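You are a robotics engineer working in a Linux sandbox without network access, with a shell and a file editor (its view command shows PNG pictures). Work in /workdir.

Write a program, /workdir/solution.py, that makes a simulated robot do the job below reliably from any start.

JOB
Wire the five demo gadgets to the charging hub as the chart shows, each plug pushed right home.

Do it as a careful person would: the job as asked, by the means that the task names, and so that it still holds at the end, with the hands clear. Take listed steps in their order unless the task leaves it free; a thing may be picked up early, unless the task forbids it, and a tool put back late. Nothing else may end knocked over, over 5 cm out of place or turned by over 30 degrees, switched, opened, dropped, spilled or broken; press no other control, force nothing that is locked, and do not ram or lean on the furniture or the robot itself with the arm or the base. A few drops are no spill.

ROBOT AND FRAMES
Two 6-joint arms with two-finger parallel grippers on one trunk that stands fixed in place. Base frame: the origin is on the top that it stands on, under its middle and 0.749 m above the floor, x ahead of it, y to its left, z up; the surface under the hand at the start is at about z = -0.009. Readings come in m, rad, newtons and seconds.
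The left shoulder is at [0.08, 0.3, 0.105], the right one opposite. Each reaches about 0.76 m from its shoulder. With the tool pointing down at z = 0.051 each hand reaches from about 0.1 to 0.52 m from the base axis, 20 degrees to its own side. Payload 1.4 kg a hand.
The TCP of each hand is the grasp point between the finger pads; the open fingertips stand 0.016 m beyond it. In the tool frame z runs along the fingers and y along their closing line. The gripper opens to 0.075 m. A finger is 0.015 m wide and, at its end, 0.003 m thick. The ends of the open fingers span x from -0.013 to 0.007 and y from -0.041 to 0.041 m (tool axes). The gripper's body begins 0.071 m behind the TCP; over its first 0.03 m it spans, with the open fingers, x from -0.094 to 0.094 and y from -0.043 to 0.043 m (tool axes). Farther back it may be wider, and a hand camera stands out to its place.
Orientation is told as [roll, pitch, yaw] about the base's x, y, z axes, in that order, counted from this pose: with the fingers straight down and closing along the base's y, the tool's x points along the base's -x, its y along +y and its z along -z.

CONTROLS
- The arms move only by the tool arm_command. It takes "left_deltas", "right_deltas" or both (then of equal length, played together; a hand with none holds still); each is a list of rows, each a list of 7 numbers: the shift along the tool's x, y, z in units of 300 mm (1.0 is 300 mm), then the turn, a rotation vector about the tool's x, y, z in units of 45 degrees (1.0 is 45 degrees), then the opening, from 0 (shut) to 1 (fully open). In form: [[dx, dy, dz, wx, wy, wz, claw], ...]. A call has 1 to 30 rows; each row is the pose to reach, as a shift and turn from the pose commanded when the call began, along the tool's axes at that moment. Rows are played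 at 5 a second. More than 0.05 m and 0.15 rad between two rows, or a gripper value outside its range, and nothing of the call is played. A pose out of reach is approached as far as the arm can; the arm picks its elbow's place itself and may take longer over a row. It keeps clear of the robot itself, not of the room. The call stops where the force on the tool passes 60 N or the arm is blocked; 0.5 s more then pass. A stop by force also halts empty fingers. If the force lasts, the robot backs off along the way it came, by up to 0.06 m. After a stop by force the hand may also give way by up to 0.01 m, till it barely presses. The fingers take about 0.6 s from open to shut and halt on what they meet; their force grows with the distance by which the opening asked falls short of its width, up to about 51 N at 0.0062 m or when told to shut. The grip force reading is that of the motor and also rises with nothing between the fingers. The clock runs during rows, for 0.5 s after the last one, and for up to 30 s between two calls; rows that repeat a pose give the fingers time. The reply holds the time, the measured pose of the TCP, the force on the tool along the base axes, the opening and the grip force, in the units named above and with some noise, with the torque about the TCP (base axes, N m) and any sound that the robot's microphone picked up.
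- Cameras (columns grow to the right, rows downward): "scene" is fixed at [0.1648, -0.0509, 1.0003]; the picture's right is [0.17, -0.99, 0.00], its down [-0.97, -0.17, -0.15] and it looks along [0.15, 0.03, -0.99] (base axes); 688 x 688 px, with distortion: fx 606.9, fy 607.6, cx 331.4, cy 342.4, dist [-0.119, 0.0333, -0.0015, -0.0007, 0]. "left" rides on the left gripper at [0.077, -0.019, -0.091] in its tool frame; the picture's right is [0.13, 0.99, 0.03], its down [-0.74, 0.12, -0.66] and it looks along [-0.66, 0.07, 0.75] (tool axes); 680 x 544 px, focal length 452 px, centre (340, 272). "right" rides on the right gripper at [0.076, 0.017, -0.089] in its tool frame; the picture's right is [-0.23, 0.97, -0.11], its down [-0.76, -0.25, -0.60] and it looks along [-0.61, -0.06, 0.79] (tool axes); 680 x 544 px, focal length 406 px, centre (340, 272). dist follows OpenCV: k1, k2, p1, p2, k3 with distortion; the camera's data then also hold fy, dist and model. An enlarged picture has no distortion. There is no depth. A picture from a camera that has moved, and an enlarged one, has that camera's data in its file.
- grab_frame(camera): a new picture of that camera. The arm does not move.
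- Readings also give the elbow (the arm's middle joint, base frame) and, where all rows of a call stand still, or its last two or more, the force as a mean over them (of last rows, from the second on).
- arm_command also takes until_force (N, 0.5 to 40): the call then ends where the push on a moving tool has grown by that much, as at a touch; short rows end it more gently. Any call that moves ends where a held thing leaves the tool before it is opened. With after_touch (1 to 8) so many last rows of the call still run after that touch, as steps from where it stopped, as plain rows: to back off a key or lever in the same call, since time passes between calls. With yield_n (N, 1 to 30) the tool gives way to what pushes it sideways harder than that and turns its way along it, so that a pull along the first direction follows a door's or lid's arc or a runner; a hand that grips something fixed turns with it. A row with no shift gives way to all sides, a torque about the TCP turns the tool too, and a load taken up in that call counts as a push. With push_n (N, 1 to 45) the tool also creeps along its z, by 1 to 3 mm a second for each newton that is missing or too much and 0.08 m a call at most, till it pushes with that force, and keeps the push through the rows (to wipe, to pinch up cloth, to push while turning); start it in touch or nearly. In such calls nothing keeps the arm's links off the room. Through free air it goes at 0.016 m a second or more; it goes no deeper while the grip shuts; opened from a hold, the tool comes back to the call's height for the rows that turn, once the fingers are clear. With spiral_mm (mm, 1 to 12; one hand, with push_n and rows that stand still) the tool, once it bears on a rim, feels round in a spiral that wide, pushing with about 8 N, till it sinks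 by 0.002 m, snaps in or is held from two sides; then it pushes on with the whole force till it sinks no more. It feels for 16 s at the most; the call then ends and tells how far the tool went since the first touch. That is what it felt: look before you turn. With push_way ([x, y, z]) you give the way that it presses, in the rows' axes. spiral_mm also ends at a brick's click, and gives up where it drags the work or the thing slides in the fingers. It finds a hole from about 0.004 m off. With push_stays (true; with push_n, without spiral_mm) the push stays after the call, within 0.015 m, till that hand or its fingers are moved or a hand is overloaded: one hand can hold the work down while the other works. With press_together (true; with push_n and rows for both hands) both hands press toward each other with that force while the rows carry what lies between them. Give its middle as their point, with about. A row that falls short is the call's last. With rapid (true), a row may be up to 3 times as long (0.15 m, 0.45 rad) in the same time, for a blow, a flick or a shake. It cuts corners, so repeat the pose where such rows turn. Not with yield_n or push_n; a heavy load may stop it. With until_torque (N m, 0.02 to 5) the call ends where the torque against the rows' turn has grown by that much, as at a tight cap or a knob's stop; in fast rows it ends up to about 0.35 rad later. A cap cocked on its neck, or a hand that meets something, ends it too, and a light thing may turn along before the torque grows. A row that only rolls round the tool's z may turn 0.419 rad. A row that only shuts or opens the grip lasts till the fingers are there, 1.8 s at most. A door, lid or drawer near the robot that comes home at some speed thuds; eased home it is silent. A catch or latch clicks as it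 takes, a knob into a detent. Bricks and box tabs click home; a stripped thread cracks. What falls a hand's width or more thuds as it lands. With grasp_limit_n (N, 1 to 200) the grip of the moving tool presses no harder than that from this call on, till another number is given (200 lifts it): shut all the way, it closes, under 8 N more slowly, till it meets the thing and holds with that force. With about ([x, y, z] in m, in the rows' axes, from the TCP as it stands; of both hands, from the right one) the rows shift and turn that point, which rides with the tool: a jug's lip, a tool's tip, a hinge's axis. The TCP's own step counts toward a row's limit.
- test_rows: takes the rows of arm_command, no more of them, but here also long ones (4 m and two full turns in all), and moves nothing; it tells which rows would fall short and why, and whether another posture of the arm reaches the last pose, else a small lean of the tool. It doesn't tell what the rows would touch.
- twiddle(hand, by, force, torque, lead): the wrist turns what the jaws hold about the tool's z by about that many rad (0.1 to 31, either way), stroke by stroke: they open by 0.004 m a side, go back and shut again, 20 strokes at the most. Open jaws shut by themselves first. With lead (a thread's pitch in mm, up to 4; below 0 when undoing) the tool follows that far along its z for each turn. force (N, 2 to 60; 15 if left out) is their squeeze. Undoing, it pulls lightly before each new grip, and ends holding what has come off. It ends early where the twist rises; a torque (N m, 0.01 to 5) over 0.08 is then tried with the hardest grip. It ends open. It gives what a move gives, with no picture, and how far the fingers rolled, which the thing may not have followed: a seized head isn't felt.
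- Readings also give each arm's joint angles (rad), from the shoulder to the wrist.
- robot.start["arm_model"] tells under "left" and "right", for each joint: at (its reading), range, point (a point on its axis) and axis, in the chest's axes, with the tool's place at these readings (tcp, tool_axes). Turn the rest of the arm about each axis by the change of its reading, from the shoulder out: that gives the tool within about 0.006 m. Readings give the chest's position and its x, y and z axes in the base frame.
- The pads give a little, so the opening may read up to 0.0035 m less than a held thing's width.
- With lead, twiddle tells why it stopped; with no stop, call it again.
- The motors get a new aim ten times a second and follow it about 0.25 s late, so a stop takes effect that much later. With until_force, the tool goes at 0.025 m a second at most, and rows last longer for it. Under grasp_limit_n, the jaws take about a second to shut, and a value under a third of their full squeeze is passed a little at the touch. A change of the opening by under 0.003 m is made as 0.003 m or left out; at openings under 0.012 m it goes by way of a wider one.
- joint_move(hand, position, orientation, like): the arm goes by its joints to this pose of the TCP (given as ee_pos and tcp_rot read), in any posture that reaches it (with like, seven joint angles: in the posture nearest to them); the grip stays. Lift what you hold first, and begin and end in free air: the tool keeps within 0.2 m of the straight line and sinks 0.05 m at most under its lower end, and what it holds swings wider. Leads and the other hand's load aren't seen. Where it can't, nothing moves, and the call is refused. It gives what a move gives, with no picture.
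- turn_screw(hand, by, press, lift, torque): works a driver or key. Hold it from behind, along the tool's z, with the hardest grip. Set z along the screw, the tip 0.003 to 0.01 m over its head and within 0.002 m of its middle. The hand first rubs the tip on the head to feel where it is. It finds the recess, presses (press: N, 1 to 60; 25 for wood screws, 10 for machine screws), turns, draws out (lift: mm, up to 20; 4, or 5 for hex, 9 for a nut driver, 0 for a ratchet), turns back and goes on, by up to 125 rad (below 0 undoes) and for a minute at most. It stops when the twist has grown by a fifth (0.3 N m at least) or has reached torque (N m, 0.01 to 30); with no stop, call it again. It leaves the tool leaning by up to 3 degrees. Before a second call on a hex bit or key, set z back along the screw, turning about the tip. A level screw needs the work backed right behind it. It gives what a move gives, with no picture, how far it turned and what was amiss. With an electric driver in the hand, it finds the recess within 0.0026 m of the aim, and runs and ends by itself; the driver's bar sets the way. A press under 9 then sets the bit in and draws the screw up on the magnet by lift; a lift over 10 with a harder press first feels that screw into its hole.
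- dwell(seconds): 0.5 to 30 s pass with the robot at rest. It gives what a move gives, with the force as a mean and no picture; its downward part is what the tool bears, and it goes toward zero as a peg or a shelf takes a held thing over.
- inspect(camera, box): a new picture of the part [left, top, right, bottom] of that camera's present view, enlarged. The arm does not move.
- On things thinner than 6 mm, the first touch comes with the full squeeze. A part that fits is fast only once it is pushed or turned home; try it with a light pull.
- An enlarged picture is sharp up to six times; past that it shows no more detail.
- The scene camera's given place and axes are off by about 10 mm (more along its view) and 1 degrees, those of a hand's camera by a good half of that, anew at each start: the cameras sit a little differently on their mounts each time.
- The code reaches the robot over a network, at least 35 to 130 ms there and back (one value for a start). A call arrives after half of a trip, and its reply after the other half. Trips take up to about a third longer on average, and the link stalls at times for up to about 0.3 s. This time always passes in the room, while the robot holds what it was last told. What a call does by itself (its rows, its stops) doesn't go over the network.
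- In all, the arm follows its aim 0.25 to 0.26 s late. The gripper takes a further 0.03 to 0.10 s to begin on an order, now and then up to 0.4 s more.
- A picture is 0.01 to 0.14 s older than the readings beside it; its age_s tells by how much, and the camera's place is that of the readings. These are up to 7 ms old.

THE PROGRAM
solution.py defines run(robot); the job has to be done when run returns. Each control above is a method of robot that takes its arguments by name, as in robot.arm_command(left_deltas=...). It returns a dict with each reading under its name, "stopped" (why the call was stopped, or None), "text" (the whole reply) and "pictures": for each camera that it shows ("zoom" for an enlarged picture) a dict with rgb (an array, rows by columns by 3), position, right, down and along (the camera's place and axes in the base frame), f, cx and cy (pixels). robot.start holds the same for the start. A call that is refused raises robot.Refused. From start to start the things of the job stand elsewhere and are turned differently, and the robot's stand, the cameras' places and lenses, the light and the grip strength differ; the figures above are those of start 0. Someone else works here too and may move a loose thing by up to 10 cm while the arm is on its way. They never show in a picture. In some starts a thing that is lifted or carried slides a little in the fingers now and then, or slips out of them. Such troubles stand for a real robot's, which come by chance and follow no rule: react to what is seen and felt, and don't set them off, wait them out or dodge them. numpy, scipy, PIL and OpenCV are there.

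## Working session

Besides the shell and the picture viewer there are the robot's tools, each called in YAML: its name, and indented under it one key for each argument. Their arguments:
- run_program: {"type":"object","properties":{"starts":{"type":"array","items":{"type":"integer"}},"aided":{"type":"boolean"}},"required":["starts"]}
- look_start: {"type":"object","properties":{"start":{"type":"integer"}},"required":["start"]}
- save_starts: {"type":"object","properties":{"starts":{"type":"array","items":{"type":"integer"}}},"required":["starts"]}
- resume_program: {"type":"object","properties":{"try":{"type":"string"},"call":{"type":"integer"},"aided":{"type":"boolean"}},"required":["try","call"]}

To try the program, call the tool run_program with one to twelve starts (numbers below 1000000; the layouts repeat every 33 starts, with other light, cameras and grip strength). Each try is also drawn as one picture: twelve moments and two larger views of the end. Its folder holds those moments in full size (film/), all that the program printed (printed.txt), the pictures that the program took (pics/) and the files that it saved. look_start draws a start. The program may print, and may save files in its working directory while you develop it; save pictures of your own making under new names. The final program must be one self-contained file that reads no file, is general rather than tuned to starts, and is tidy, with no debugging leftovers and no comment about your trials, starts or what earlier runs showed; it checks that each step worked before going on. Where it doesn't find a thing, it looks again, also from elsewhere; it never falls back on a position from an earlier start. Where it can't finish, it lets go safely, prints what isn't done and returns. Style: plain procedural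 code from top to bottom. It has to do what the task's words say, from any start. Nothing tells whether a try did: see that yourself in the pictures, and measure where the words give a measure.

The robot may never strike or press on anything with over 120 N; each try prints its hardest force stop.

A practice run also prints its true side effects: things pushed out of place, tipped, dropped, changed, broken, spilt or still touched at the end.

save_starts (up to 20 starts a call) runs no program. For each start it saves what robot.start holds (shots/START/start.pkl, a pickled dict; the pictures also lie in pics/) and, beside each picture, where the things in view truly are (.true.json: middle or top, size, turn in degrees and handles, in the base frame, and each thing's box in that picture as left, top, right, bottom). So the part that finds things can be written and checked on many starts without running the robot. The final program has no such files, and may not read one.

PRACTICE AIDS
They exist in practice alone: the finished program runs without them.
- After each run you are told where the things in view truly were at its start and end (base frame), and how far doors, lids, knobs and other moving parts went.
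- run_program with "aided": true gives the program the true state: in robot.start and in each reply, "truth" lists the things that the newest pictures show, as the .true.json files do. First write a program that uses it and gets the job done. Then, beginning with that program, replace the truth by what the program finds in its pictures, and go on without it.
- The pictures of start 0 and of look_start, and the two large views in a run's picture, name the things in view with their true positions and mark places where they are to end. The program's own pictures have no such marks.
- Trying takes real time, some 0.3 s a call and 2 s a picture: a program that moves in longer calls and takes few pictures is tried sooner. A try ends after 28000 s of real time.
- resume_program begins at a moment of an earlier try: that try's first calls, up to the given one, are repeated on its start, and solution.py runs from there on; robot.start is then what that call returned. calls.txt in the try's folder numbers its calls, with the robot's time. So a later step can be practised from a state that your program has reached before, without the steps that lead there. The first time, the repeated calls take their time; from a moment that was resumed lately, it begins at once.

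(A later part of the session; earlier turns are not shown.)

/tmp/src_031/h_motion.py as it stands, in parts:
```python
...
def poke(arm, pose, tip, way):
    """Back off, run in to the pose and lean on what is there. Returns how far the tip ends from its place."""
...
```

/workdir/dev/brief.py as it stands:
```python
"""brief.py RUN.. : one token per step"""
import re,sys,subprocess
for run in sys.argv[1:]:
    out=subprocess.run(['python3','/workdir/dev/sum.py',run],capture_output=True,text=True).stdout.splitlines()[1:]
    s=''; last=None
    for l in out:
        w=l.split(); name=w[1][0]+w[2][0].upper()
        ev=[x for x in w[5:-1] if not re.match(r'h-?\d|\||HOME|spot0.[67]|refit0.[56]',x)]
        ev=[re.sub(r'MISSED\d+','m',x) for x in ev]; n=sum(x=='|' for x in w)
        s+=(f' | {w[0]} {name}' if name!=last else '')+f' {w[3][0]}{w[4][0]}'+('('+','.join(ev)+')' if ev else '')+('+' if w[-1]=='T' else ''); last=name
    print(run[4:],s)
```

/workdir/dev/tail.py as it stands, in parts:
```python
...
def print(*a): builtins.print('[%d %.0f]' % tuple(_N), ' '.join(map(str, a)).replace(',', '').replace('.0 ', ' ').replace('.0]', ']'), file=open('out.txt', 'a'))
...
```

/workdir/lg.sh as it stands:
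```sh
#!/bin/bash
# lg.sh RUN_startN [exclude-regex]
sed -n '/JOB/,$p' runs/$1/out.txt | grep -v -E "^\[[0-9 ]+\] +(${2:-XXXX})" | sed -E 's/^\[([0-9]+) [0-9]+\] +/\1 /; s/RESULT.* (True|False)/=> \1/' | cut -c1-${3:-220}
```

```bash
cd /workdir && python3 dev/ins.py 029 031 | cut -c1-260; ./lg.sh 031_start2 'lower|ORDER' 200 | awk '$1>=790 && $1<=930'
```

```text
any large left first 22/24 seat y,z [0.1 0.3] sd [0.4 0.6] close [0.1 1.2]
any large right first 55/57 seat y,z [0.  0.2] sd [0.4 0.5] close [-1.   1.1]
blue small left first 5/5 seat y,z [0.1 0.3] sd [0.3 0.3] close [-0.3  1.2]
blue small right first 6/7 seat y,z [-0.2  0.4] sd [0.4 1. ] close [-2.6  1.5]
green round left first 3/3 seat y,z [0.1 0.9] sd [0.9 0.8] close [-0.8  0.5]
green round right first 10/12 seat y,z [-0.1  0.2] sd [0.4 0.2] close [-1.1  1. ]
purple small right first 7/18 seat y,z [0.1 0.1] sd [0.4 0.9] close [-0.7  0.3]
red small left first 8/14 seat y,z [-0.2  0.1] sd [0.3 0.4] close [-0.7  0.5]
red small right first 1/2 seat y,z [0.2 0.4] sd [0.2 0.2] close [-0.5 -0.8]
yellow round left first 11/12 seat y,z [-0.4  0.2] sd [0.9 0.6] close [-1.1  0.6]
('purple', 'small', 'right')

 29/17 heel -12 tilt 42 yaw 1.0: 0.8,-0.4 0.7,0.1 H0.8,0.3>0.4,0.2
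 29/18 heel -10 tilt 42 yaw 0.1: H-0.4,-0.1>-0.3,0.0
 29/2 heel -12 tilt 41 yaw -0.9: 0.2,-0.3 -0.0,-0.6 1.1,-0.1 H0.2,-0.4>0.0,-0.5
 29/25 heel -12 tilt 43 yaw -0.3: H-0.3,-0.2>0.1,-0.2
 29/31 heel -9 tilt 43 yaw -0.4: H0.1,0.0>0.1,0.0
 31/0 heel -8 tilt 41 yaw 0.9: H-0.1,-0.4>0.5,0.8
 31/11 heel -11 tilt 44 yaw -0.1: 0.2,-0.6 0.1,0.0 H0.3,-0.1>0.4,0.2
 31/14 heel -11 tilt 43 yaw 0.3: H0.4,2.6>-0.6,2.3
 31/2 heel -10 tilt 43 yaw -1.0: -0.2,-0.4 -0.5,-0.4 -0.9,0.3 0.4,-0.9 0.0,-0.7 0.6,2.1 0.6,-1.4
 31/2 heel -10 tilt 43 yaw -1.2: 0.6,0.8 0.2,-0.7 -1.3,0.2 0.7,-0.5 -0.1,-0.4 0.6,2.3 0.6,-2.0
 31/2 heel -10 tilt 43 yaw -1.2: 0.2,-0.2 0.7,0.2 H-0.5,0.6>0.6,0.3
 31/21 heel -8 tilt 43 yaw 0.4: H-0.4,-1.4>-0.4,-1.9
 31/29 heel -9 tilt 44 yaw 0.1: -0.7,-0.5 -0.4,-1.2 -0.1,-0.3 -0.3,-1.1 0.3,-0.5 -0.2,3.5 0.2,-1.8
 31/29 heel -11 tilt 43 yaw -1.5: 0.4,-1.1 -0.5,-0.5 -0.3,0.2 -0.0,-0.5 -0.3,-0.5 -0.5,2.3 -0.3,-2.2
 31/31 heel -11 tilt 43 yaw -0.8: H0.7,0.0>0.4,0.0
 31/5 heel -9 tilt 47 yaw -0.2: 3.9,-1.7 1.2,0.2 -0.3,0.9 -1.1,-0.3
 31/7 heel -10 tilt 44 yaw -0.9: 0.1,0.6 1.2,-0.4 0.6,0.8 0.5,-0.8 0.4,0.2 -0.9,1.6 -0.2,-2.3
 31/7 heel -12 tilt 44 yaw -5.1: 1.0,0.4 S-0.3,0.4>0.5,0.2
('red', 'small', 'left')

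 29/0 heel -10 tilt 43 yaw 0.5: H0.2,-0.1>0.2,0.4
 29/17 heel -9 tilt 43 yaw 1.0: H-0.0,0.0>-0.3,0.1
 29/18 heel -11 tilt 44 yaw 0.6: 0.2,-0.6 0.1,-0.5 0.2,2.6 H0.1,-0.4>-0.6,-0.5
 29/2 heel -8 tilt 44 yaw 0.8: -0.1,-0.1 0.6,0.5 H-0.3,0.3>-0.1,0.3
 29/25 heel -13 tilt 44 yaw 0.8: H-0.2,-0.2>-0.3,0.0
 29/31 heel -9 tilt 44 yaw 0.3: H0.0,-0.2>0.2,-0.3
 31/0 heel -9 tilt 44 yaw 0.8: H0.3,0.0>-0.1,0.2
 31/11 heel -12 tilt 44 yaw 0.9: H-0.1,0.2>-0.5,-0.1
 31/14 heel -10 tilt 44 yaw 0.6: H-0.8,0.3>-0.3,-0.1
 31/2 heel -7 tilt 44 yaw 0.9: -0.5,0.1 0.4,-0.3 -0.5,0.3 -0.5,0.2 -0.5,0.0 -0.5,0.2 H-0.3,-0.1>-0.3,-0.2
 31/21 heel -11 tilt 45 yaw -1.4: 0.8,-0.5 H0.1,0.2>-0.2,0.1
 31/29 heel -11 tilt 44 yaw 1.1: H0.1,0.4>-1.0,0.8
 31/31 heel -9 tilt 44 yaw 0.2: -0.6,0.1 H0.4,-0.5>-0.0,-0.6
 31/7 heel -8 tilt 43 yaw 0.9: 0.3,0.1 -0.5,0.2 -0.3,0.4 0.7,-1.4 0.7,0.2 0.4,1.8 H0.3,1.2>0.4,1.1
797 refit [2 -1.6 0.8] [0.3 -3.1 -0.5] 0.78
805 held [-10.7 0.4 -6.9] [0.1 -43.5 -1.3] 0.44 gap 12.2 0.995
808 lean [0.6 1.8 0] [-1 0.6 -0.5]
809 held [-10.1 0.3 -7] [0.2 -43.4 -1] 0.46 gap 12.2 0.995
810 socket [-4 -3.1 0.7] 1.0
812 sight [0.4 1.3 1.4] [0.2 0.7 -0.7]
813 close [0 2.1 0.1] 0.66
818 poke [-0.3 -0.6 -1.1] [-0.8 0.6 -1] [-0.8 0.9 -0.9] [-1.1 -0.2 -0.9] [-1 -0.2 -0.4]
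820 push missed (2 3.1 -0.7 1.7) (2 1.3 0.1 -0.6) 
822 pulled -25.7
826 lean [0.6 1.5 -0.2] [-1 0.7 -0.5]
827 held [-10.9 0.3 -6.8] [0.3 -41.2 -1.1] 0.46 gap 12.2 0.995
828 socket [-4.6 -3.1 1.1] 1.0
830 sight [1.7 -0.9 3.9] [-0.2 -0.1 0.4]
831 close [0 1.7 -0.2] 0.65
833 poke [-0.3 0.6 -0.5] [-0.7 -0.5 -0.4]
835 push missed (2 3.9 0.8 1.6) (2 1.4 0.3 -0.7) 
837 pulled -0.2
841 poke [-0.8 -0.4 -1.3] [-0.6 -0.1 -1.2] [-0 0.2 1.7] [-0.7 -0.9 -0.6]
843 push missed (2 3.6 0.7 1.2) (2 1.2 0.5 -1.0) 
845 pulled -28.7
848 poke [-0.3 1.2 0.6] [-0.3 -0.3 0.9] [-0.2 0.4 -0]
850 push missed (2 3.7 1 2.2) (2 1.6 0 0.0) 
852 pulled -27.9
856 lean [0.6 1.6 -0.2] [-0.9 0.7 -0.5]
857 held [-11.1 0.2 -6.6] [-0 -38.3 -0.9] 0.45 gap 12.2 0.995
858 socket [-4.8 -3.2 0.6] 1.0
860 sight [1.9 -0.1 1.9] [0.4 -0.2 0.3]
861 close [-0 2.3 0.3] 0.63
866 poke [-0.3 -0 -0.8] [-1 -0.1 -0.9] [-0.7 0 -0.8] [-1.1 -0.2 -0.7] [-1.1 0 -0.7]
868 push missed (2 3.3 -0.4 1.7) (2 0.8 -0.6 -0.6) 
872 poke [-0.4 -0.3 0.7] [-0.3 -0.5 1] [-0.3 0.6 0.4]
874 push missed (2 2.2 0.8 2.4) (2 0.3 0.7 -1.1) 
877 poke [-0.2 0.2 -0.5] [-0.2 0.6 0.3]
879 push missed (2 2.3 -0.9 2.3) (2 0 -0.2 0.3) 
885 STOPPED ["(row 14: the arm would meet the robot's body; short by 0.006 m and 0.0"] [190 -110 54]
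895 => False
902 JOB purple small turn 5 ([238 -72] 54 12.7 1.52) truth ([232 -74 -1] 51 82) ('plug in' 'right' 0.84 [0 -43 0] None)
905 spot [2 10 3] [4 -3 -2] 0.68 0
907 refit [-3.2 -0.9 1.5] [1 -1.8 5.6] 0.45
917 held [-10.3 -0.3 -8] [2.3 -49.7 -0.5] 0.66 gap 12.9 0.996
926 refit [4 -1.7 -1.2] [3.3 1.5 -5.6] 0.72
```

```bash
cd /workdir && python3 - <<'E'
import pickle,glob,json
f=sorted(glob.glob('runs/031_start2/*_table.pkl'))[-3]
d=pickle.load(open(f,'rb'))
for k,t in d['truth'].items():
    if any(w in k for w in ('purple small','power','speaker','earbud','hub','riser','red small')): print(json.dumps(t)[:420])
E
grep -n -A14 "def take_lean" src/i_survey.py; grep -h "push home" runs/031_start{0,11,14,21}/out.txt | cut -c1-200 | head -50
```

```text
{"name": "red small plug", "centre": [0.448, 0.077, 0.059], "size": [0.013, 0.008, 0.044], "yaw": -95.0, "tilt": 90, "foot_top_z": [0.054, 0.063]}
{"name": "purple small plug", "centre": [0.239, -0.062, -0.001], "size": [0.013, 0.008, 0.044], "yaw": -37.0, "tilt": 85, "foot_top_z": [-0.008, 0.005]}
17:def take_lean(arm, rig):
18-    """Correct the hand's attitude by the rig's edges, and return the picture of them."""
19-    arm["lean"] = np.eye(3)
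20-    picture = look(arm)
21-    arm["leans"].append(picture["R"].T @ lean_of_hand(picture, rig))
22-    arm["lean"] = turn(np.median(arm["leans"], 0))
23-    rotation = picture["R"] @ arm["lean"] @ picture["R"].T
24-    print("  lean", dg(picture["R"] @ arm["leans"][-1]), dg(turn_vector(rotation)))  # DEV
25-    return moved(picture, (picture["p"] - rotation @ picture["p"], rotation))
26-
27-
28-def face_rig(world, arm, place, tilt):
29-    """Go to about this place in the rig's frame, looking into the sockets."""
30-    rig = world["rig"]
31-    for aside in np.arange(0, 0.2, 0.01) * arm["side"]:
[265 267]   push home (2 10.5 -2.7 2.1) (2 8.4 -0.3 0.6) 
[309 323]   push home (2 7.4 -2.5 1.7) (2 4.9 -1 -0.0) (19 11.6 -3.3 2.6) (2 7.7 -1 -0.1) 
[347 374]   push home (2 11.5 -0.3 2.3) (2 9.7 -1.9 0.0) 
[385 426]   push home (2 12.2 2.4 1.4) (2 8.8 0.2 0.0) 
[427 477]   push home (2 10.6 -1.7 3.8) (2 8.2 -0.3 1.2) 
[467 532]   push home (2 8 -1.3 2.3) (2 5.9 -0.2 0.1) (19 12.8 -1.9 3.0) (2 9.8 -0.5 -0.1) 
[503 576]   push home (2 8.7 -2.7 1.7) (2 6.6 -0.9 -0.3) 
[645 744]   push home (2 6.8 -0.9 3.5) (2 6.2 0.5 0.8) 
[688 799]   push home (2 10.1 -2.2 2.4) (2 8 -0.6 0.2) 
[724 846]   push home (2 8.6 0.7 2.3) (2 6.8 -0.1 0.2) 
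[287 316]   push home (2 7.3 1.5 1.6) (2 4.6 -0.3 0.4) (19 8.9 2.4 1.7) (2 4.9 -0.3 0.1) (24 12.8 2.2 1.8) (2 9.1 -0.3 0.1) 
[382 433]   push home (2 4.5 0.5 1.8) (2 2.4 -0.6 -0.2) (19 7.4 1.6 2.4) (2 4.8 -0.3 -0.2) (24 11.6 1.2 2.5) (2 8.8 -0.4 -0.1) 
[454 527]   push home (2 6.8 -0.2 1.2) (2 3.8 0.4 0.2) (19 8.8 -0.6 1.5) (2 7 0.3 0.0) (24 12.8 -0.8 1.4) (2 8.8 -0 0.1) 
[499 593]   push home (2 4.5 1.7 1.8) (2 2.1 -0.1 0.5) (19 5.8 2.3 2.6) (2 2.4 -0.3 0.5) (24 10.1 1.8 2.3) (2 6.7 -0.7 0.1) 
[541 650]   push home (2 5.8 -0.2 1.4) (2 3.5 0.2 0.3) (19 7.8 -0.4 2.0) (2 4.8 0.2 0.2) (24 12.4 -0.5 2.0) (2 9.3 -0.1 -0.0) 
[607 736]   push home (2 7.9 2.5 1.0) (2 5.9 1 -0.4) (19 10.8 3.7 1.2) (2 6.1 1.1 -0.2) (24 13.1 3.5 1.6) (2 8.8 0.9 -0.8) 
[671 832]   push home (2 4.3 0.6 0.6) (2 2.1 0.4 -0.7) (19 5.3 0.8 1.6) (2 2.3 0.3 -0.8) (24 9 0.2 1.5) (2 6.5 -0.1 -0.8) 
[712 890]   push home (2 7.7 -0.2 0.5) (2 4.9 0.6 -0.5) (19 9.2 -0.7 0.5) (2 4.8 0.6 -0.5) (24 13.1 -0.6 0.9) (2 8.8 0.5 -0.3) 
[755 952]   push home (2 5 0.5 2.4) (2 2.8 -0.5 -0.1) (19 6.2 0.8 3.3) (2 3 -0.1 0.3) (24 9.6 1 3.2) (2 7 -0.8 0.4) 
[991 1232]   push home (2 5.8 2.2 1.7) (2 3.7 1 -0.0) (19 7.9 2.8 2.2) (2 4.7 1 0.2) (24 12.3 2.4 2.5) (2 9.1 0.8 -0.4) 
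[93 101]   push home (2 5.8 0.5 1.0) (2 2.9 0.3 -0.1) (19 10.7 0.9 1.5) (2 8.2 0.1 -0.4) 
[560 571]   push home (2 6.3 0.5 1.0) (2 3.7 0.1 -0.1) (19 9 0.8 1.4) (2 6.7 0.2 -0.0) (24 12.2 0.5 1.0) (2 8.6 0.4 0.2) 
[600 623]   push home (2 4.2 -0.1 2.1) (2 2.5 -0.3 -0.1) (19 5.2 0.1 2.5) (2 2.4 -0.5 0.3) (24 8.9 0.2 2.5) (2 6.5 -0.3 0.2) 
[646 689]   push home (2 4.4 0.9 0.5) (2 2.2 -0 -0.8) (19 5.5 1.2 1.2) (2 2.1 0.5 -0.8) (24 8.4 1.6 1.3) (2 5.2 0.4 -0.6) (29 7.3 0.5 0.4) (2 8.1 0.4 0.4) 
[722 779]   push home (2 5.7 -0.1 3.3) (2 4 0.2 2.2) (19 6.9 -0.2 3.5) (2 4.1 0.2 1.9) (24 9.5 -0.2 3.3) (2 6.6 0.2 1.9) 
[762 831]   push home (2 6.4 0.8 1.6) (2 4.2 0.4 0.2) (19 8.1 0.9 2.1) (2 5.2 0.5 -0.1) (24 12.7 0.6 1.9) (2 10 0.5 0.1) 
[802 884]   push home (2 5.8 0.6 1.2) (2 3.8 -0.1 -0.1) (19 7.5 0.6 1.5) (2 4.2 -0.2 0.2) (24 11.4 0.4 1.7) (2 8.5 0.1 -0.3) 
[844 935]   push home (2 6.7 0.6 1.1) (2 4.6 0 -0.1) (19 8.4 0.8 1.8) (2 5.4 0 -0.0) (24 12 0.9 1.4) (2 9 -0.3 0.2) 
[885 987]   push home (2 6.7 1.1 4.1) (2 5.5 0.4 2.7) (19 9.1 1.6 4.9) (2 5.6 0.3 2.5) (24 12 1.7 4.4) (2 8.4 0.5 2.6) 
[960 1072]   push home (2 6.3 -0.5 4.7) (2 6 -0.6 2.3) 
[171 180]   push home (2 7.1 0.2 1.2) (2 5.9 -0 -0.2) (19 11.7 0.5 1.8) (2 8.5 -0.3 -0.1) 
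[221 237]   push home (2 9.7 -0.7 3.4) (2 7.8 -1.2 1.9) (19 12.7 -0.4 3.9) (2 10.1 -1.1 2.0) 
[261 287]   push home (2 7 -3.7 2.1) (2 4.7 -0.5 0.5) (19 12.9 -5.2 3.1) (2 9.2 -0.8 0.2) 
[300 338]   push home (2 9.3 -3 2.0) (2 7.3 -0.4 0.1) (19 13.1 -4.4 2.4) (2 9.3 -0.5 -0.5) 
[379 428]   push home (2 8.4 0.4 1.3) (2 6.3 -0.5 0.7) 
[418 482]   push home (2 6.7 -3.1 1.9) (2 4.2 -0.5 -0.7) (19 12 -4.2 2.7) (2 8.6 -0.7 -0.6) 
[694 773]   push home (2 4.4 -1.7 0.8) (2 2.4 -0.4 -1.9) (19 6 -2.5 1.5) (2 2.9 -0.6 -1.9) (24 8.3 -2.4 1.8) (2 5.4 -0.1 -1.5) 
[784 878]   push home (2 9.1 -3.6 2.3) (2 7.3 -0.3 0.8) (19 13.7 -5 2.9) (2 9.4 -0.4 0.5) 
[863 970]   push home (2 4.1 0.5 1.7) (2 2.3 -0.2 0.1) (19 8.4 0.3 2.5) (2 6.2 -0.1 -0.1) 
[939 1054]   push home (2 7.7 -3 2.8) (2 5.5 -0.4 0.1) (19 13.7 -4 3.4) (2 10.2 -0.8 0.1) 
```

```bash
cd /workdir && python3 - <<'E'
import re,glob,numpy as np,collections
R=collections.defaultdict(list)
for f in sorted(glob.glob('runs/029*/out.txt')+glob.glob('runs/031*/out.txt')):
    for l in open(f):
        w=l.split()[2:]; n=[float(x) for x in re.findall(r'-?\d+\.?\d*',' '.join(w))]
        if not w: continue
        if w[0]=='JOB': key=(w[1] if w[2]!='large' else 'any',w[2]); rnd=-1
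        elif w[0]=='close': rnd+=1;k=0
        elif w[0]=='poke': poke=np.array(n).reshape(-1,3)
        elif w[0]=='push':
            h=((0,),(0,0.9,-0.9),(0,1.7,-1.7))[rnd][k]; k+=1
            R[key,w[1]].append((poke[-1,0],n[1],n[5],poke[-1,2]+h))
for k in sorted(R):
    a=np.array(R[k])
    if k[1]=='home': print(k,len(a),'poke',np.percentile(a[:,0],[0,25,50,75,100]).round(1),'rest',np.sort(a[:,2])[:8])
    else: print(k,' '.join('(%.1f>%.1f z%.1f)'%(x[0],x[2],x[3]) for x in a))
E
```

```text
(('any', 'large'), 'home') 80 poke [0.  0.4 0.7 1.2 2.3] rest [2.1 2.2 2.2 2.2 2.4 2.4 2.4 2.4]
(('any', 'large'), 'missed') (0.0>0.2 z0.6) (-0.4>-0.3 z0.6) (0.0>1.3 z-0.2)
(('any', 'large'), 'stuck') (0.5>5.4 z0.1)
(('blue', 'small'), 'home') 12 poke [-0.6 -0.2  0.5  0.7  1.3] rest [1.8 2.1 2.1 2.1 3.4 3.5 4.  6.2]
(('blue', 'small'), 'missed') (-0.8>1.1 z-0.5)
(('green', 'round'), 'home') 15 poke [0.4 0.6 1.1 1.4 1.6] rest [2.8 3.4 3.5 3.6 3.9 4.  4.2 4.5]
(('green', 'round'), 'missed') (0.9>1.3 z-0.4) (0.8>1.6 z-0.1)
(('purple', 'small'), 'home') 11 poke [-0.7 -0.3  0.4  0.6  1.3] rest [1.9 2.  2.1 2.3 2.4 2.4 3.  3.3]
(('purple', 'small'), 'missed') (0.0>1.8 z-0.4) (-0.1>1.6 z0.1) (0.1>1.7 z-0.3) (-0.6>1.4 z-0.6) (-0.5>1.7 z-0.1) (-0.6>1.6 z-0.6) (-0.9>1.4 z0.0) (-1.0>1.3 z-0.4) (-0.7>1.4 z-0.4) (-0.7>1.2 z0.3) (-0.2>1.6 z-0.9) (-1.1>0.8 z-0.7) (-0.3>0.3 z2.1) (-0.2>0.0 z-1.4) (-0.1>-0.2 z0.8) (-0.9>0.4 z-0.7) (-1.0>1.2 z0.2) (-0.9>1.2 z-0.5) (-1.0>1.4 z-0.4) (0.1>0.0 z2.3) (-0.3>1.4 z-2.0) (0.6>1.0 z-0.2) (-0.3>1.6 z0.2) (-0.7>1.0 z-0.5) (-0.6>1.0 z-1.2) (-1.0>0.9 z-0.3) (-0.7>1.1 z-1.1) (-0.1>1.5 z-0.5) (0.0>-0.2 z3.5) (-0.9>-0.1 z-1.8) (-0.7>1.1 z-1.1) (-0.7>0.9 z-0.5) (-1.3>0.9 z0.2) (-0.4>0.9 z-0.5) (-0.3>1.4 z-0.5) (-0.1>0.1 z2.3) (-0.5>1.1 z-2.2) (-3.3>0.2 z-1.7) (-4.4>-0.3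 z0.2) (-4.5>0.3 z0.9) (-3.3>0.1 z-0.3) (-1.0>0.8 z0.6) (-0.2>0.9 z-0.4) (0.3>0.9 z0.8) (0.4>1.0 z-0.8) (-0.5>0.6 z0.2) (0.4>0.9 z1.6) (-0.2>0.1 z-2.3) (0.5>0.8 z0.4)
(('purple', 'small'), 'stuck') (0.1>2.0 z0.4)
(('red', 'small'), 'home') 16 poke [-0.5 -0.2  0.   0.4  1.7] rest [1.8 1.9 1.9 2.  2.  2.2 2.3 2.3]
(('red', 'small'), 'missed') (-0.4>1.0 z-0.6) (-0.6>0.8 z-0.5) (0.2>0.1 z2.6) (-0.3>1.5 z-0.1) (-0.2>0.9 z0.5) (-0.8>1.2 z0.6) (-0.7>-0.0 z0.4) (-0.3>1.5 z0.1) (0.3>0.7 z-0.3) (-0.2>1.7 z0.3) (1.5>1.7 z0.2) (-0.7>1.3 z0.0) (1.3>1.5 z0.2) (0.5>1.8 z-0.5) (-0.4>1.5 z0.1) (-0.3>0.9 z0.1) (-0.8>1.3 z0.2) (1.2>1.1 z0.4) (-0.2>1.1 z-1.4) (-0.7>1.4 z0.2) (0.1>1.7 z1.8)
(('yellow', 'round'), 'home') 11 poke [0.4 0.6 1.1 1.3 1.7] rest [2.8 3.6 3.7 4.5 4.6 4.6 4.8 7.5]
(('yellow', 'round'), 'missed') (-12.9>-18.0 z24.1) (-27.6>-35.6 z-27.3) (-24.6>-26.0 z-12.8) (-21.9>-19.1 z-1.4) (-22.0>-23.2 z-0.2) (-22.7>-24.1 z1.5) (-22.1>-21.6 z-1.4)
```

```bash
cd /workdir && python3 dev/brief.py 031_start{29,5,27,7,31} | cut -c1-1100; ls runs/031_start29/ | grep table | tr '\n' ' '
```

```text
start29  | 46 gL pr+ | 87 yL sl pr+ | 159 pL sl pl+ | 225 gR pr(noclose,m,noclose)+ | 285 pS tl sl pr(STOPPED,STOPPED,gap0.0,STOPPED,gap0.0,STOPPED,STOPPED,gap0.0,STOPPED) sr pr(poor) | 467 rL pr+ | 506 rS pl(noclose)+ | 544 pS pr(m,m,m,m,m,m,m) sr sl pr(m,m,m,m,m,m,m) sr sl | 876 yR pl(noclose,m,noclose,m,m,m,noclose,m,m,m) pl sr(gap11.9)
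start5  | 60 yR tr sr | 106 pL pr(nosock,noclose,m)+ | 167 gR sr(gap11.8,gap11.8,gap12.2) tr | 241 yL pr+ | 285 pS tr tr sl sl tr sl(gapedge) | 454 gL pr+ | 493 gR tr | 530 pS sl(gapedge) pr(nosock,m,nosock,m,m,m,nosock) | 699 rL pr+ | 739 rS tr pr+ | 805 bL tl tl tr pl(noclose,m)+ | 938 gR pr(STOPPED)+ | 982 yR sr | 1015 bS tr tr pr(STOPPED,STOPPED) tl(STOPPED) tl | 1643 pS tl
start27  | 52 yL sl | 80 yR sl(gap8.0) | 131 bL tr tl tr | 201 pS sl sl(nospot) sl | 273 pL sl pl+ | 345 pS tl tl | 411 rL tr tl tl | 504 pS sl | 532 gL sr pr(STOPPED,gap0.0) pr+ | 623 bL pr+ | 662 bS sr pl+ | 730 gR pl+ | 781 rL tr tl | 835 yL pr+ | 899 rL sl | 907 yR pl(gap0.0) pl+ | 1013 pS sl pr tl pr pr(STOPPED,STOPPED,STOPPED,gap0.0,STOPPED,STOPPED,STOPPED,gap0.0,STOPPED,STOPPED,STOPPED,gap0.0,STOPPED) | 1179 rL tr | 1199 pS pr(STOPPED,STOPPED,gap0.0,STOPPED,STOPPED,STOPPED,gap0.0,STOPPED,STOPPED,STOPPED,gap0.0,STOPPED)
start7  | 90 yL tr | 119 gL sl | 147 yL pl+ | 185 gR sr | 216 gL pr+ | 257 yR pl(noclose)+ | 302 pL sl pr+ | 374 bL sl pr+ | 447 gR sr pr+ | 519 bS pl sr(gap9.3,gap9.6,gap9.9) sr(gap9.3,gap9.9,gap9.6) tr pl | 660 pS sr sr(gapedge) sr(gapedge) pr(m,m,m,m,m,m,m,STOPPED) sl(gapedge) sl(gapedge) sl(gapedge) | 950 rL pr+ | 991 rS pl(m,m,m,m,m,m)+ | 1078 pS pr(noclose,m,STOPPED,STOPPED,STUCK35) sr(gapedge) sr(gapedge)
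start31  | 53 gL sl | 82 bS sr | 111 gL pl+ | 148 bL pr+ | 194 gR tl | 219 bS pr+ | 254 yL pl+ | 298 yR sr pl sl(refit0.48,gap11.9,refit0.41,gap12.0,refit0.41,gap11.9) | 386 gR pl sr | 430 yR sl(refit0.47,gap12.2,gap12.2,refit0.47,gap12.0) sr(gap12.2,gap12.0,gap11.9) | 527 pL sl pl+ | 601 pS tl sl pr+ | 690 rL pl+ | 726 rS pl(m)+ | 777 yR tl | 806 gR tr pl sr | 853 yR pl | 865 gR sl | 895 yR sl(gap12.2,gap12.2,gap12.2) | 941 gR pl sl(gap12.5,gap12.0,gap12.5) sr(gap11.9,gap11.9,gap11.9) | 1052 yR sr(gap12.0,gap12.2,gap12.2) sl(gap12.0,gap12.2,gap12.2) sr(gap12.3,gap12.2,gap12.3) | 1202 gR sl(gap12.5,gap12.5,gap12.5) | 1253 yR tl | 1281 gR sr(gap11.8,gap11.9,gap11.9) tl
0045_table.pkl 0085_table.pkl 0114_table.pkl 0155_table.pkl 0187_table.pkl 0224_table.pkl 0281_table.pkl 0310_table.pkl 0346_table.pkl 0380_table.pkl 0412_table.pkl 0466_table.pkl 0505_table.pkl 0543_table.pkl 0651_table.pkl 0681_table.pkl 0711_table.pkl 0812_table.pkl 0844_table.pkl 0875_table.pkl 0994_table.pkl 1002_table.pkl 1046_table.pkl 
```

```bash
cd /workdir && python3 dev/v.py 031_start29 45 281 543 875 994 1046 c3; ./lg.sh 031_start29 'lower|ORDER|lean' 170 | awk '$1>=875 && $1<=912'; grep ORDER runs/031_start29/out.txt | sed -n '4,14p' | cut -c1-120
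```

```text
876 JOB yellow round turn 0 ([314 -149] -54 12.5 1.48) truth ([302 -154 2] -53 90) ('plug in' 'left' 1.64 [0 -40 0] None)
879 spot [3 -8 -1] [2 -2 -1] 0.66 0
881 refit [-0.7 -1.8 2.4] [-0 2 0.4] 0.63
894 held [-3.7 0.3 -8.8] [2.6 -44.3 0.8] 0.41 gap 11.1 1.042
898 held [-3.8 0.2 -8.6] [3.1 -44.7 2.7] 0.42 gap 11.3 1.044
899 socket [-7.1 6.1 -3.7] 0.91
904 sight [-5.9 -102.5 31] [-3.8 -99 30.5] [-4.5 -96.5 30.3] [-4 -94 29.4] [-3.5 -91.9 29.6]
905 close [-0 -3.6 -1.3] 0.54
911 poke [-6.4 -94.7 24.8] [-7.2 -94.6 24.7] [-9.5 -94.1 24.6] [-10.2 -94 24.2] [-12.4 -94.1 23.6] [-12.9 -93.8 24.1]
[159 199] ORDER yr 2.7 rl 2 gr 3.2 bl 6.7 pl 1.2
[188 236] ORDER yr 2.7 rl 2 gr 3.2 bl 6.7 pl -0.4
[225 288] ORDER yr 7.7 rl 2 gr 0.9 bl 6.7 ps 1.6
[285 367] ORDER yr 5.3 rl 2 bl 6 ps 1.6
[318 400] ORDER yr 5.3 rl 2 bl 6 ps -1.3
[347 437] ORDER yr 5.3 rl 2 bl 6 ps -1.3
[385 470] ORDER yr 5.3 rl 2 bl 6 ps 1.4
[413 506] ORDER yr 5.3 rl 2 bl 6 ps 1.8
[467 568] ORDER yr 5.3 rl 2 bl 6 ps 2.2
[506 627] ORDER yr 4.9 rs 0.1 bl 7.8 ps 6.1
[544 680] ORDER yr 4.2 bl 6 ps 2.2
```

View /tmp/v.png

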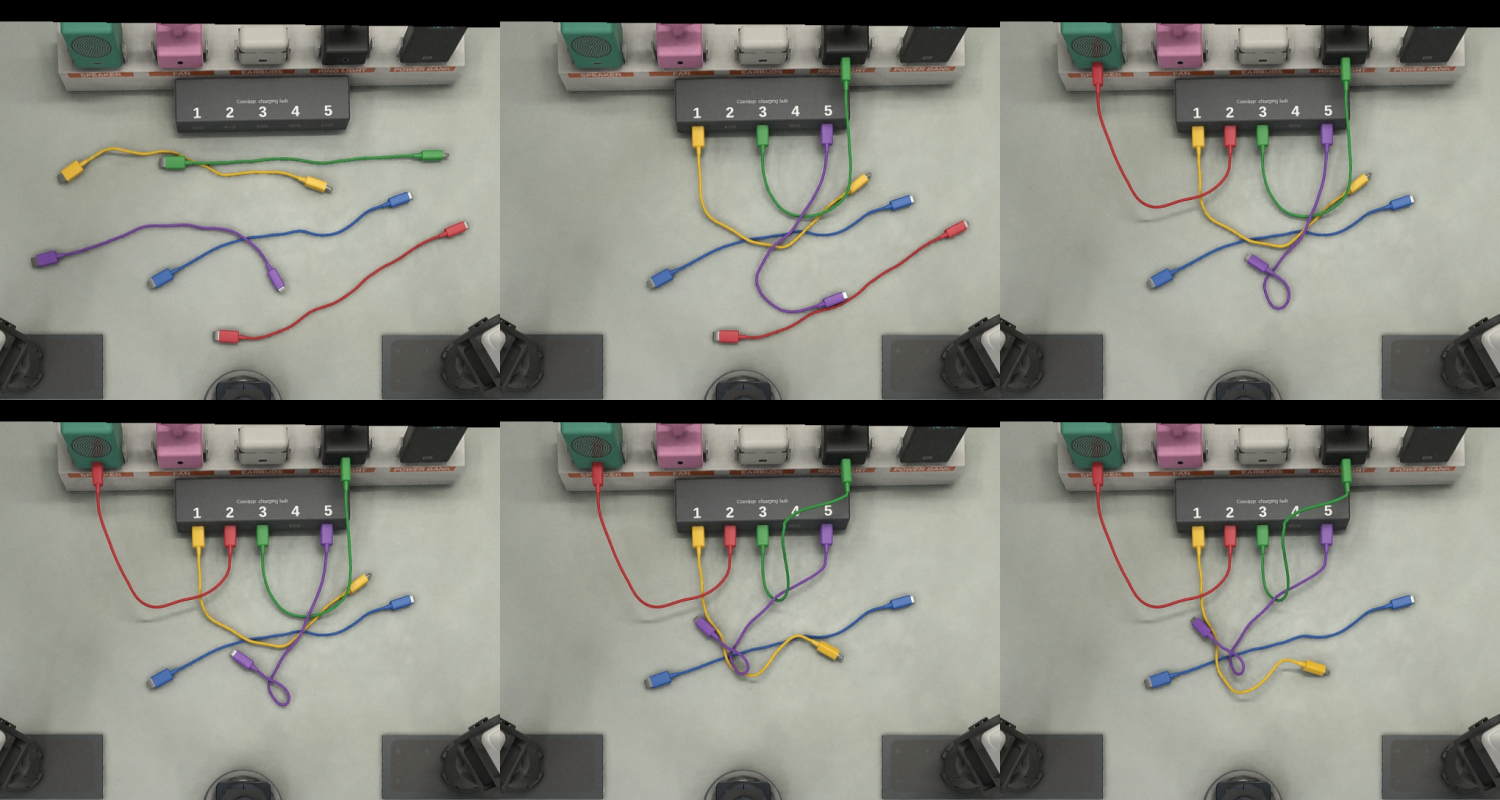

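```bash
cd /workdir && ls runs/031_start5/ | grep table | sed 's/_table.pkl//' | tr '\n' ' '; echo; ls runs/031_start27/ | grep table | sed 's/_table.pkl//'| tr '\n' ' '; echo; ./lg.sh 031_start5 'lower|ORDER|lean' 190 | awk '$1>=1010 && $1<=1650'; sed -n '1100,1104p' runs/031_start5/calls.txt | cut -c1-200
```

```text
0052 0078 0105 0161 0207 0240 0281 0310 0349 0362 0375 0421 0453 0489 0516 0555 0697 0737 0764 0803 0830 0850 0880 0937 0980 1011 1044 1065 1154 1326 1518 1677 
0046 0078 0119 0148 0170 0199 0233 0242 0271 0299 0341 0368 0397 0427 0452 0500 0530 0561 0584 0622 0660 0690 0729 0773 0797 0834 0875 0906 0967 1009 1042 1052 1072 1139 1170 1196 1245 
1015 JOB blue small turn 0 ([239 52] 107 8.8 1.28) truth ([229 58 5] 102 79) ('tug' 'right' 3.61 [0 -20 0] ([226 -162] 97.0))
1018 cord at 11 0.79
1027 cord gap 2.6
1040 => False
1048 JOB blue small turn 1 ([209 -71] 102 13.3 1.45) truth ([195 -65 15] 82 41) ('tug' 'right' 2.41 [0 -20 0] ([200 -224] 113.0))
1051 cord at 14 0.98
1059 cord gap 0.0
1061 => False
1070 JOB blue small turn 2 ([206 -74] 77 12.2 1.56) truth ([192 -68 5] 76 77) ('plug in' 'right' 3.99 [0 -43 0] None)
1073 spot [-8 2 -8] [-8 16 -0] 0.85 0
1075 refit [0.9 -1.8 0.9] [-0.1 0.6 -0.2] 0.89
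1084 held [-8.4 0.1 -7.5] [-0.2 -50.1 -1.1] 0.58 gap 11.8 1.001
1094 refit [3.2 -2 1.6] [1.9 3.9 8] 0.89
1102 held [-9.4 -0.3 -8.1] [-3.4 -52.7 -0.6] 0.66 gap 12.6 1.001
1112 refit [2.9 -0.9 1.8] [1.3 2.9 3.3] 0.83
1121 held [-11.4 0.1 -9.5] [-2.4 -54.7 0.7] 0.67 gap 12.2 1.001
1127 STOPPED ["(row 10: the arm would meet the robot's body; short by 0.013 m and 0.0"] [123 -102 56]
1140 STOPPED ["(row 3: the arm would meet the robot's body; short by 0.006 m and 0 "] [142 -60 3]
1140 => False
1140 TIGHT ROUTE [45 61.8 43.6 55.4 28.9]
1142 STOPPED ["(row 1: the arm would meet the robot's body; short by 0.024 m and 0 "] [142 -60 3]
1142 PARK OFF [-27.7 439.5 -147.2]
1146 STOPPED ["(row 1: the arm would meet the robot's body; short by 0.022 m and 0 "] [142 -60 3]
1146 PARK OFF [-27.7 439.5 -147.2]
1152 STOPPED ["(row 1: the arm would meet the robot's body; short by 0.022 m and 0 "] [142 -60 3]
1152 PARK OFF [-27.7 439.5 -147.2]
1304 JOB blue small turn 3 ([185 -103] 149 0 0.0) truth ([134 -30 4] 85 87) ('tug' 'left' 3.95 [31 -0 177] ([253 -84] -53.0))
1310 STOPPED ['(row 20: the arm would meet the other arm; short by 0.013 m and 0.035 '] [206 -103 104]
1310 => False
1312 TIGHT ROUTE [45 61.8 43.6 55.4 28.9]
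1314 STOPPED ["(row 1: the arm would meet the robot's body; short by 0.022 m and 0 "] [142 -60 3]
1314 PARK OFF [-27.7 439.5 -147.2]
1318 STOPPED ["(row 1: the arm would meet the robot's body; short by 0.02 m and 0 r"] [142 -60 3]
1318 PARK OFF [-27.7 439.5 -147.2]
1324 STOPPED ["(row 1: the arm would meet the robot's body; short by 0.022 m and 0 "] [142 -60 3]
1324 PARK OFF [-27.7 439.5 -147.2]
1497 JOB blue small turn 4 ([185 -103] 148 0 0.0) truth ([134 -31 4] 85 87) ('tug' 'left' 4.74 [31 -0 177] ([253 -84] -55.0))
1500 cord at 0 0.0
1502 => False
1504 TIGHT ROUTE [45 61.8 43.6 55.4 28.9]
1506 STOPPED ["(row 1: the arm would meet the robot's body; short by 0.023 m and 0 "] [141 -60 3]
1506 PARK OFF [-28.7 439.7 -147.2]
1510 STOPPED ["(row 1: the arm would meet the robot's body; short by 0.021 m and 0 "] [141 -60 3]
1510 PARK OFF [-28.7 439.7 -147.2]
1516 STOPPED ["(row 1: the arm would meet the robot's body; short by 0.022 m and 0 "] [141 -60 3]
1516 PARK OFF [-28.7 439.7 -147.2]
1518 LOOK WITH HANDS
1533 STOPPED ["(row 1: the arm would meet the robot's body; short by 0.023 m and 0 "] [137 -58 4]
1540 STOPPED ["(row 1: the arm would meet the robot's body; short by 0.022 m and 0 "] [137 -58 4]
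1546 STOPPED ["(row 1: the arm would meet the robot's body; short by 0.023 m and 0 "] [137 -58 4]
1547 TIGHT ROUTE [45 62.5 43.9 55.6 30]
1549 STOPPED ["(row 1: the arm would meet the robot's body; short by 0.023 m and 0 "] [137 -58 4]
1549 PARK OFF [-32.8 441.8 -145.9]
1553 STOPPED ["(row 1: the arm would meet the robot's body; short by 0.021 m and 0 "] [137 -58 4]
1553 PARK OFF [-32.8 441.8 -145.9]
1559 STOPPED ["(row 1: the arm would meet the robot's body; short by 0.023 m and 0 "] [137 -58 4]
1559 PARK OFF [-32.8 441.8 -145.9]
1559 NO PLAN the gadget end of lead 4
1643 JOB purple small turn 8 ([201 -20] 120 12.3 1.59) truth ([190 -14 2] 119 88) ('tug' 'left' 2.55 [31 -0 177] ([241 -124] -42.0))
1646 cord at 8 0.81
1100 1254.4 s arm_command
1101 1255.6 s arm_command
1102 1255.6 s inspect
1103 1256.9 s arm_command
1104 1257.8 s arm_command
```

```bash
cd /workdir && python3 dev/v.py 031_start5 52 161 281 453 697 1011 031_start27 46 199 341 530 834 1196 c4
```

```text
(no output)
```

View /tmp/v.png

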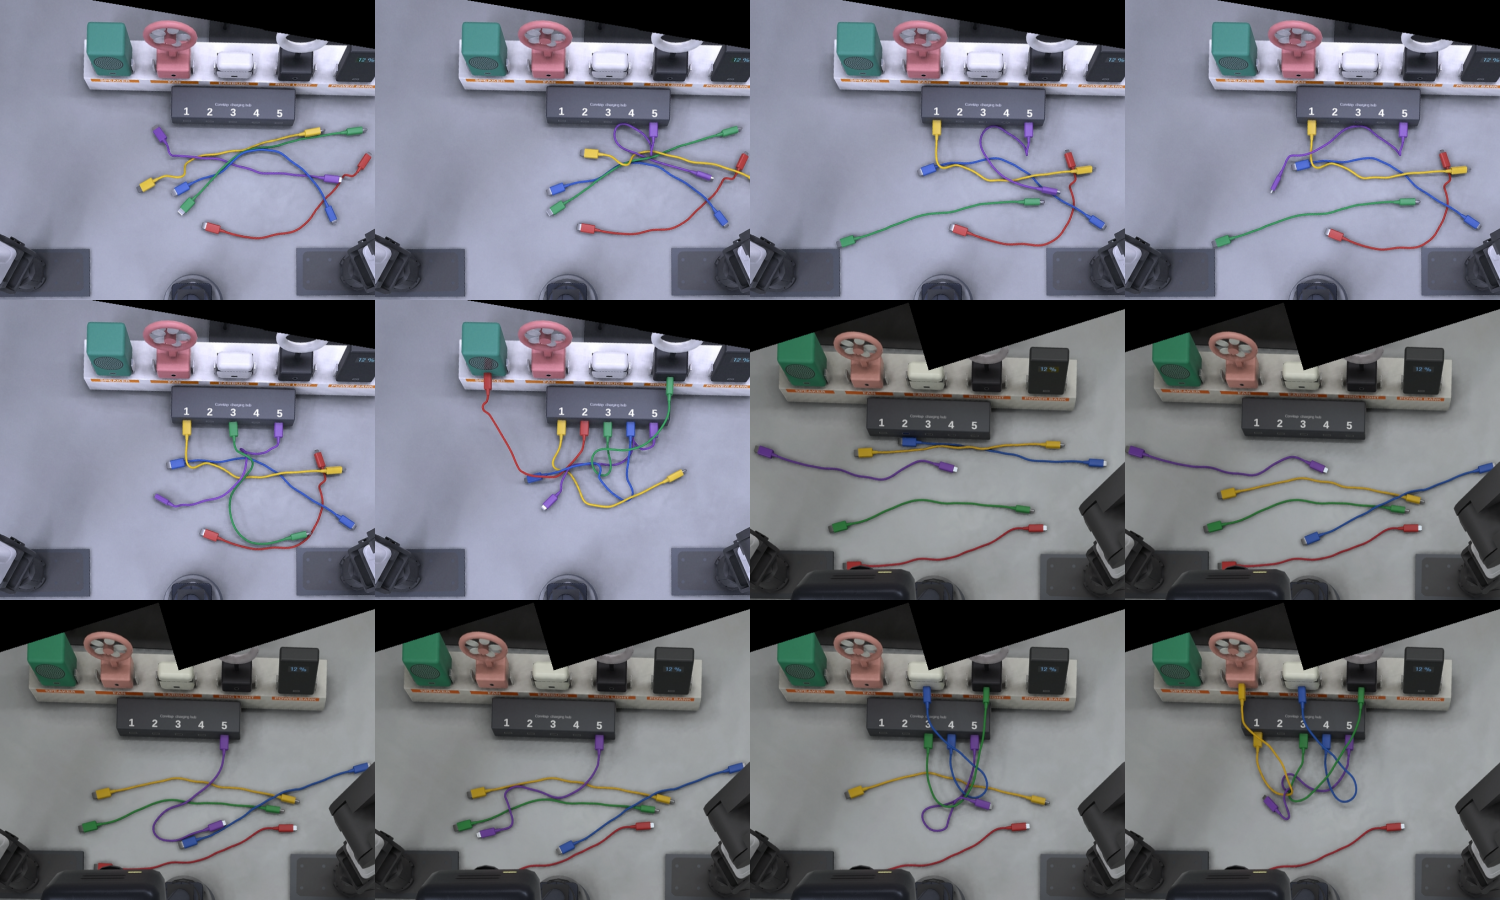

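```bash
cd /workdir && ./lg.sh 031_start27 'ORDER|lean' 175 | awk '($1>=131 && $1<=199) || ($1>=411 && $1<=500)|| ($1>=781 && $1<=830)'; echo; ./lg.sh 031_start11 'ORDER|lean' 175 | awk '($1>=100 && $1<=230)'
```

```text
131 JOB blue large turn 0 ([306 52] 85 17.1 1.64) truth ([301 52 -3] 87 90) ('tug' 'right' 4.25 [0 -38 0] ([256 -280] 72.0))
134 cord at 3.5 0.75
141 lower [1.6 0.2 36.3] [36.3 30.6 23.6 18.6 17.3 17] [-0.2 0.9 17] 13.0
142 cord gap 0.0
144 => False
154 JOB blue large turn 1 ([304 42] 81 16.8 1.66) truth ([299 41 -3] 82 90) ('tug' 'left' 4.44 [31 -0 177] ([169 -67] -94.0))
157 cord at 7 0.75
163 lower [0.9 -0.6 36.5] [36.5 32.3 27.5 22.8 22.4] [0 -0.4 22.4] 12.4
164 cord gap 0.0
166 => False
174 JOB blue large turn 2 ([296 42] 88 15.5 1.68) truth ([293 41 -3] 88 90) ('tug' 'right' 4.69 [0 -20 0] ([118 -48] 84.0))
177 cord at 6.5 0.76
184 lower [-1.1 1.1 34.1] [34.1 30.5 26.4 20 19.1 18.8] [0.4 0.6 18.8] 14.8
185 cord gap 1.1
193 lower [-0.9 -3.2 33.2] [33.2 30.9 25.4 19.4 17.7 17.4] [0.3 0.4 17.4] 13.4
195 => False
411 JOB red large turn 0 ([77 116] 89 0 0.0) truth ([73 148 -3] 87 90) ('tug' 'right' 2.95 [0 -20 0] ([184 -9] 102.0))
414 cord at 9.5 0.76
420 lower [1 -0 33.1] [33.1 29.5 25.4 22.3 22] [-0 0.5 22] 12.0
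421 cord gap 0.0
423 => False
437 JOB red large turn 1 ([77 116] 90 0 0.0) truth ([72 148 -3] 88 90) ('tug' 'left' 3.02 [31 -0 177] ([183 2] -79.0))
440 cord at 15 0.76
445 lower [-0.2 -1.6 36.5] [36.5 30.4 24.6 24.3] [-0.2 -0.3 24.3] 8.3
446 cord gap 0.0
448 => False
452 LOOK WITH HANDS
471 TIGHT ROUTE [34.5 36.5 36.5 38.5 38.5]
479 JOB red large turn 2 ([144 -227] -89 13.5 1.49) truth ([69 148 -3] 91 90) ('tug' 'left' 3.17 [0 -38 0] ([144 -126] -84.0))
483 cord at -1 0.82
487 lower [0 1.4 31.8] [31.8 31.6 31.2] [-1.3 1.2 31.2] 9.2
488 cord gap 3.4
494 lower [-0.5 0.1 34.3] [34.3 32.7 31.2 30.8] [0.5 -4.9 30.8] 14.6
496 => False
781 JOB red large turn 3 ([77 80] 106 0 0.0) truth ([57 176 -3] 95 90) ('tug' 'right' 2.98 [0 -20 0] ([172 -96] 87.0))
784 cord at 9 0.77
790 lower [-0 1 34.5] [34.5 30.8 26.6 22 21.7] [-0.3 -0.1 21.7] 11.7
791 cord gap 0.0
793 => False
818 JOB red large turn 4 ([77 80] 106 0 0.0) truth ([57 176 -3] 96 90) ('tug' 'left' 3.04 [31 -0 177] ([182 83] -91.0))
821 cord at 14.5 0.76
827 lower [-2.6 -0.9 37.3] [37.3 31.7 26.4 24.3 24] [-0.4 0.1 24] 14.0
828 cord gap 0.0
830 => False

101 cord at -10 0.78
108 lower [0.4 0.6 34.9] [34.9 31.7 26.5 20.1 17.8 17.3] [-0.3 -1 17.3] 13.3
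109 cord gap 0.6
117 lower [-1.2 -0.2 35.6] [35.6 31.5 25.2 20 17.6 17.1] [0.1 -1.1 17.1] 13.0
119 => False
131 JOB yellow round turn 3 ([394 -25] -97 12.5 1.7) truth ([380 -22 5] -98 90) ('tug' 'left' 4.2 [31 -0 177] ([212 266] 72.0))
134 cord at -10.5 0.78
140 lower [0.6 -0.4 38] [38 33 26.8 24.8 24.5] [-0.3 0 24.5] 14.4
141 cord gap 0.0
143 => False
153 JOB blue small turn 0 ([359 -139] -86 13 1.69) truth ([344 -134 4] -87 90) ('shift' 'left' 1.62 [0 -38 0] ([214 -201] -107.0))
156 spot [5 -13 2] [1 -1 -2] 0.89 0.63
158 refit [-0.5 1.8 2.3] [-0.1 0.9 0.5] 0.87
164 lower [-1.4 -0.9 12] [12 9.3 7.5 2.9 2.1 -0.5] [0 -0.4 -0.5] 8.5
165 lay flat 0
174 lower [1.1 -0.5 41.5] [41.5 35.2 29.6 25.6 25.3] [0.1 -0.9 25.3] 15.3
176 => False
188 JOB blue large turn 0 ([410 86] 51 16.7 1.63) truth ([396 83 4] 51 87) ('tug' 'right' 2.72 [0 -38 0] ([302 -46] 55.0))
191 cord at 10.5 0.77
198 lower [0.5 -0.1 34.4] [34.4 31.1 27.3 21 20.1 19.6] [-0.9 0 19.6] 15.6
199 cord gap 0.6
207 lower [-0.7 -0.1 35] [35 32.1 25.7 20.1 18.5 18.1] [0.4 0.9 18.1] 14.0
209 => False
216 JOB blue large turn 1 ([362 6] 15 16.1 1.69) truth ([347 6 4] 14 89) ('plug in' 'left' 0 [0 -36 0] None)
219 spot [-4 5 2] [1 -2 -3] 0.89 0.68
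221 refit [-2.7 -2.3 4.8] [1.1 2 0.7] 0.89
227 lower [1.8 2.6 18.8] [18.8 13.3 9.6 4.8 1.2 -1] [0 -1 -1] 6.1
230 held [-1.8 -0.2 -4.9] [0.2 -51 -0.3] 0.53 gap 15 1.003
```

```bash
cd /workdir && python3 - <<'E'
import re,glob,numpy as np
out=[]
for f in sorted(glob.glob('runs/029*/out.txt')+glob.glob('runs/031*/out.txt')):
    for l in open(f):
        w=l.split()[2:]
        if not w: continue
        if w[0]=='JOB':
            m=re.search(r"'tug' '(\w)\w+' [\d.]+ \[(.*?)\]",l); g=m and m.group(1)+':'+m.group(2).replace(' ',',')
        if w[:2]==['cord','at']: at=w[2:]; 
        if w[:2]==['cord','at'] and float(w[3])<0.3: out.append((g,'none'))
        if w[0]=='lower': low=re.findall(r'\[([^\[]*)\] (-?[\d.]+)$',l.strip())
        if w[:2]==['cord','gap']: out.append((g,w[2],low[0][0].split()[2],low[0][1]))
import collections
D=collections.defaultdict(list)
for o in out: D[o[0][2:]].append('/'.join(o[1:3]))
for k in D: print(k,' '.join(D[k]))
E
```

```text
0,-38,0 1.5/20.4 0.4/22.3 0.2/25.8 0.4/16.6 0.0/11.9 1.0/14.7 1.9/33.6 none 0.0/54.4 0.0/53.6 0.0/54.2 none none none none 0.0/17.4 0.3/17.3 0.6/17.3 0.6/19.6 0.3/21.4 0.3/13.2 0.0/18.1 1.1/16.4 0.7/23.6 0.0/17 3.4/31.2 4.8/21.3
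31,-0,177 2.0/17.3 1.3/17.1 1.3/19.1 1.1/17.9 2.0/15.3 0.7/15 1.5/16.4 1.5/15.7 1.1/16.3 1.9/16.4 0.6/20.4 0.0/53.8 0.0/53.8 0.0/54.7 0.0/53.6 0.0/25.2 0.0/24.5 0.0/23.8 0.0/23.5 0.0/23.6 0.6/23.6 0.0/18.1 2.0/18.1 2.0/17.8 0.3/18.2 5.0/9.8 0.0/22.4 0.0/24.3 0.0/24 0.0/13.7 1.9/12.1 1.9/12.7 1.5/13.4 none 1.1/24.1
0,-20,0 0.9/20.7 1.4/17.4 1.2/16 0.7/23.3 0.0/53.7 0.0/53.4 0.0/48 0.0/53.2 0.0/47.8 0.0/53.9 0.2/20 0.7/20.1 1.8/21.2 1.8/19.6 1.4/21.4 0.0/12 1.1/18.8 1.3/21.3 1.5/20.1 0.0/22 0.0/21.7 0.0/21.7 1.6/15.7 2.4/22.5 4.2/22.9 1.5/22.4 4.3/23.7 1.1/23.8 0.0/23.1 1.1/16.2 2.6/12.7 0.0/13 1.0/21.7
0,0,0 1.4/19.2 1.5/14.4 1.3/20.4 4.2/19.5 2.0/17.8 0.0/25.1 4.3/19.6 1.5/15.7 1.3/13.9
0,0,180 1.4/18.2 1.1/12.4 2.4/22.4 0.0/41.9 0.0/43.9 0.0/53.8 0.0/55.1 0.0/53.8 0.0/54.4 0.0/55.2 0.0/54.4 0.0/53.2 0.0/63.1 4.4/15.2 1.1/19.6
59,-0,170 0.7/18.8
```

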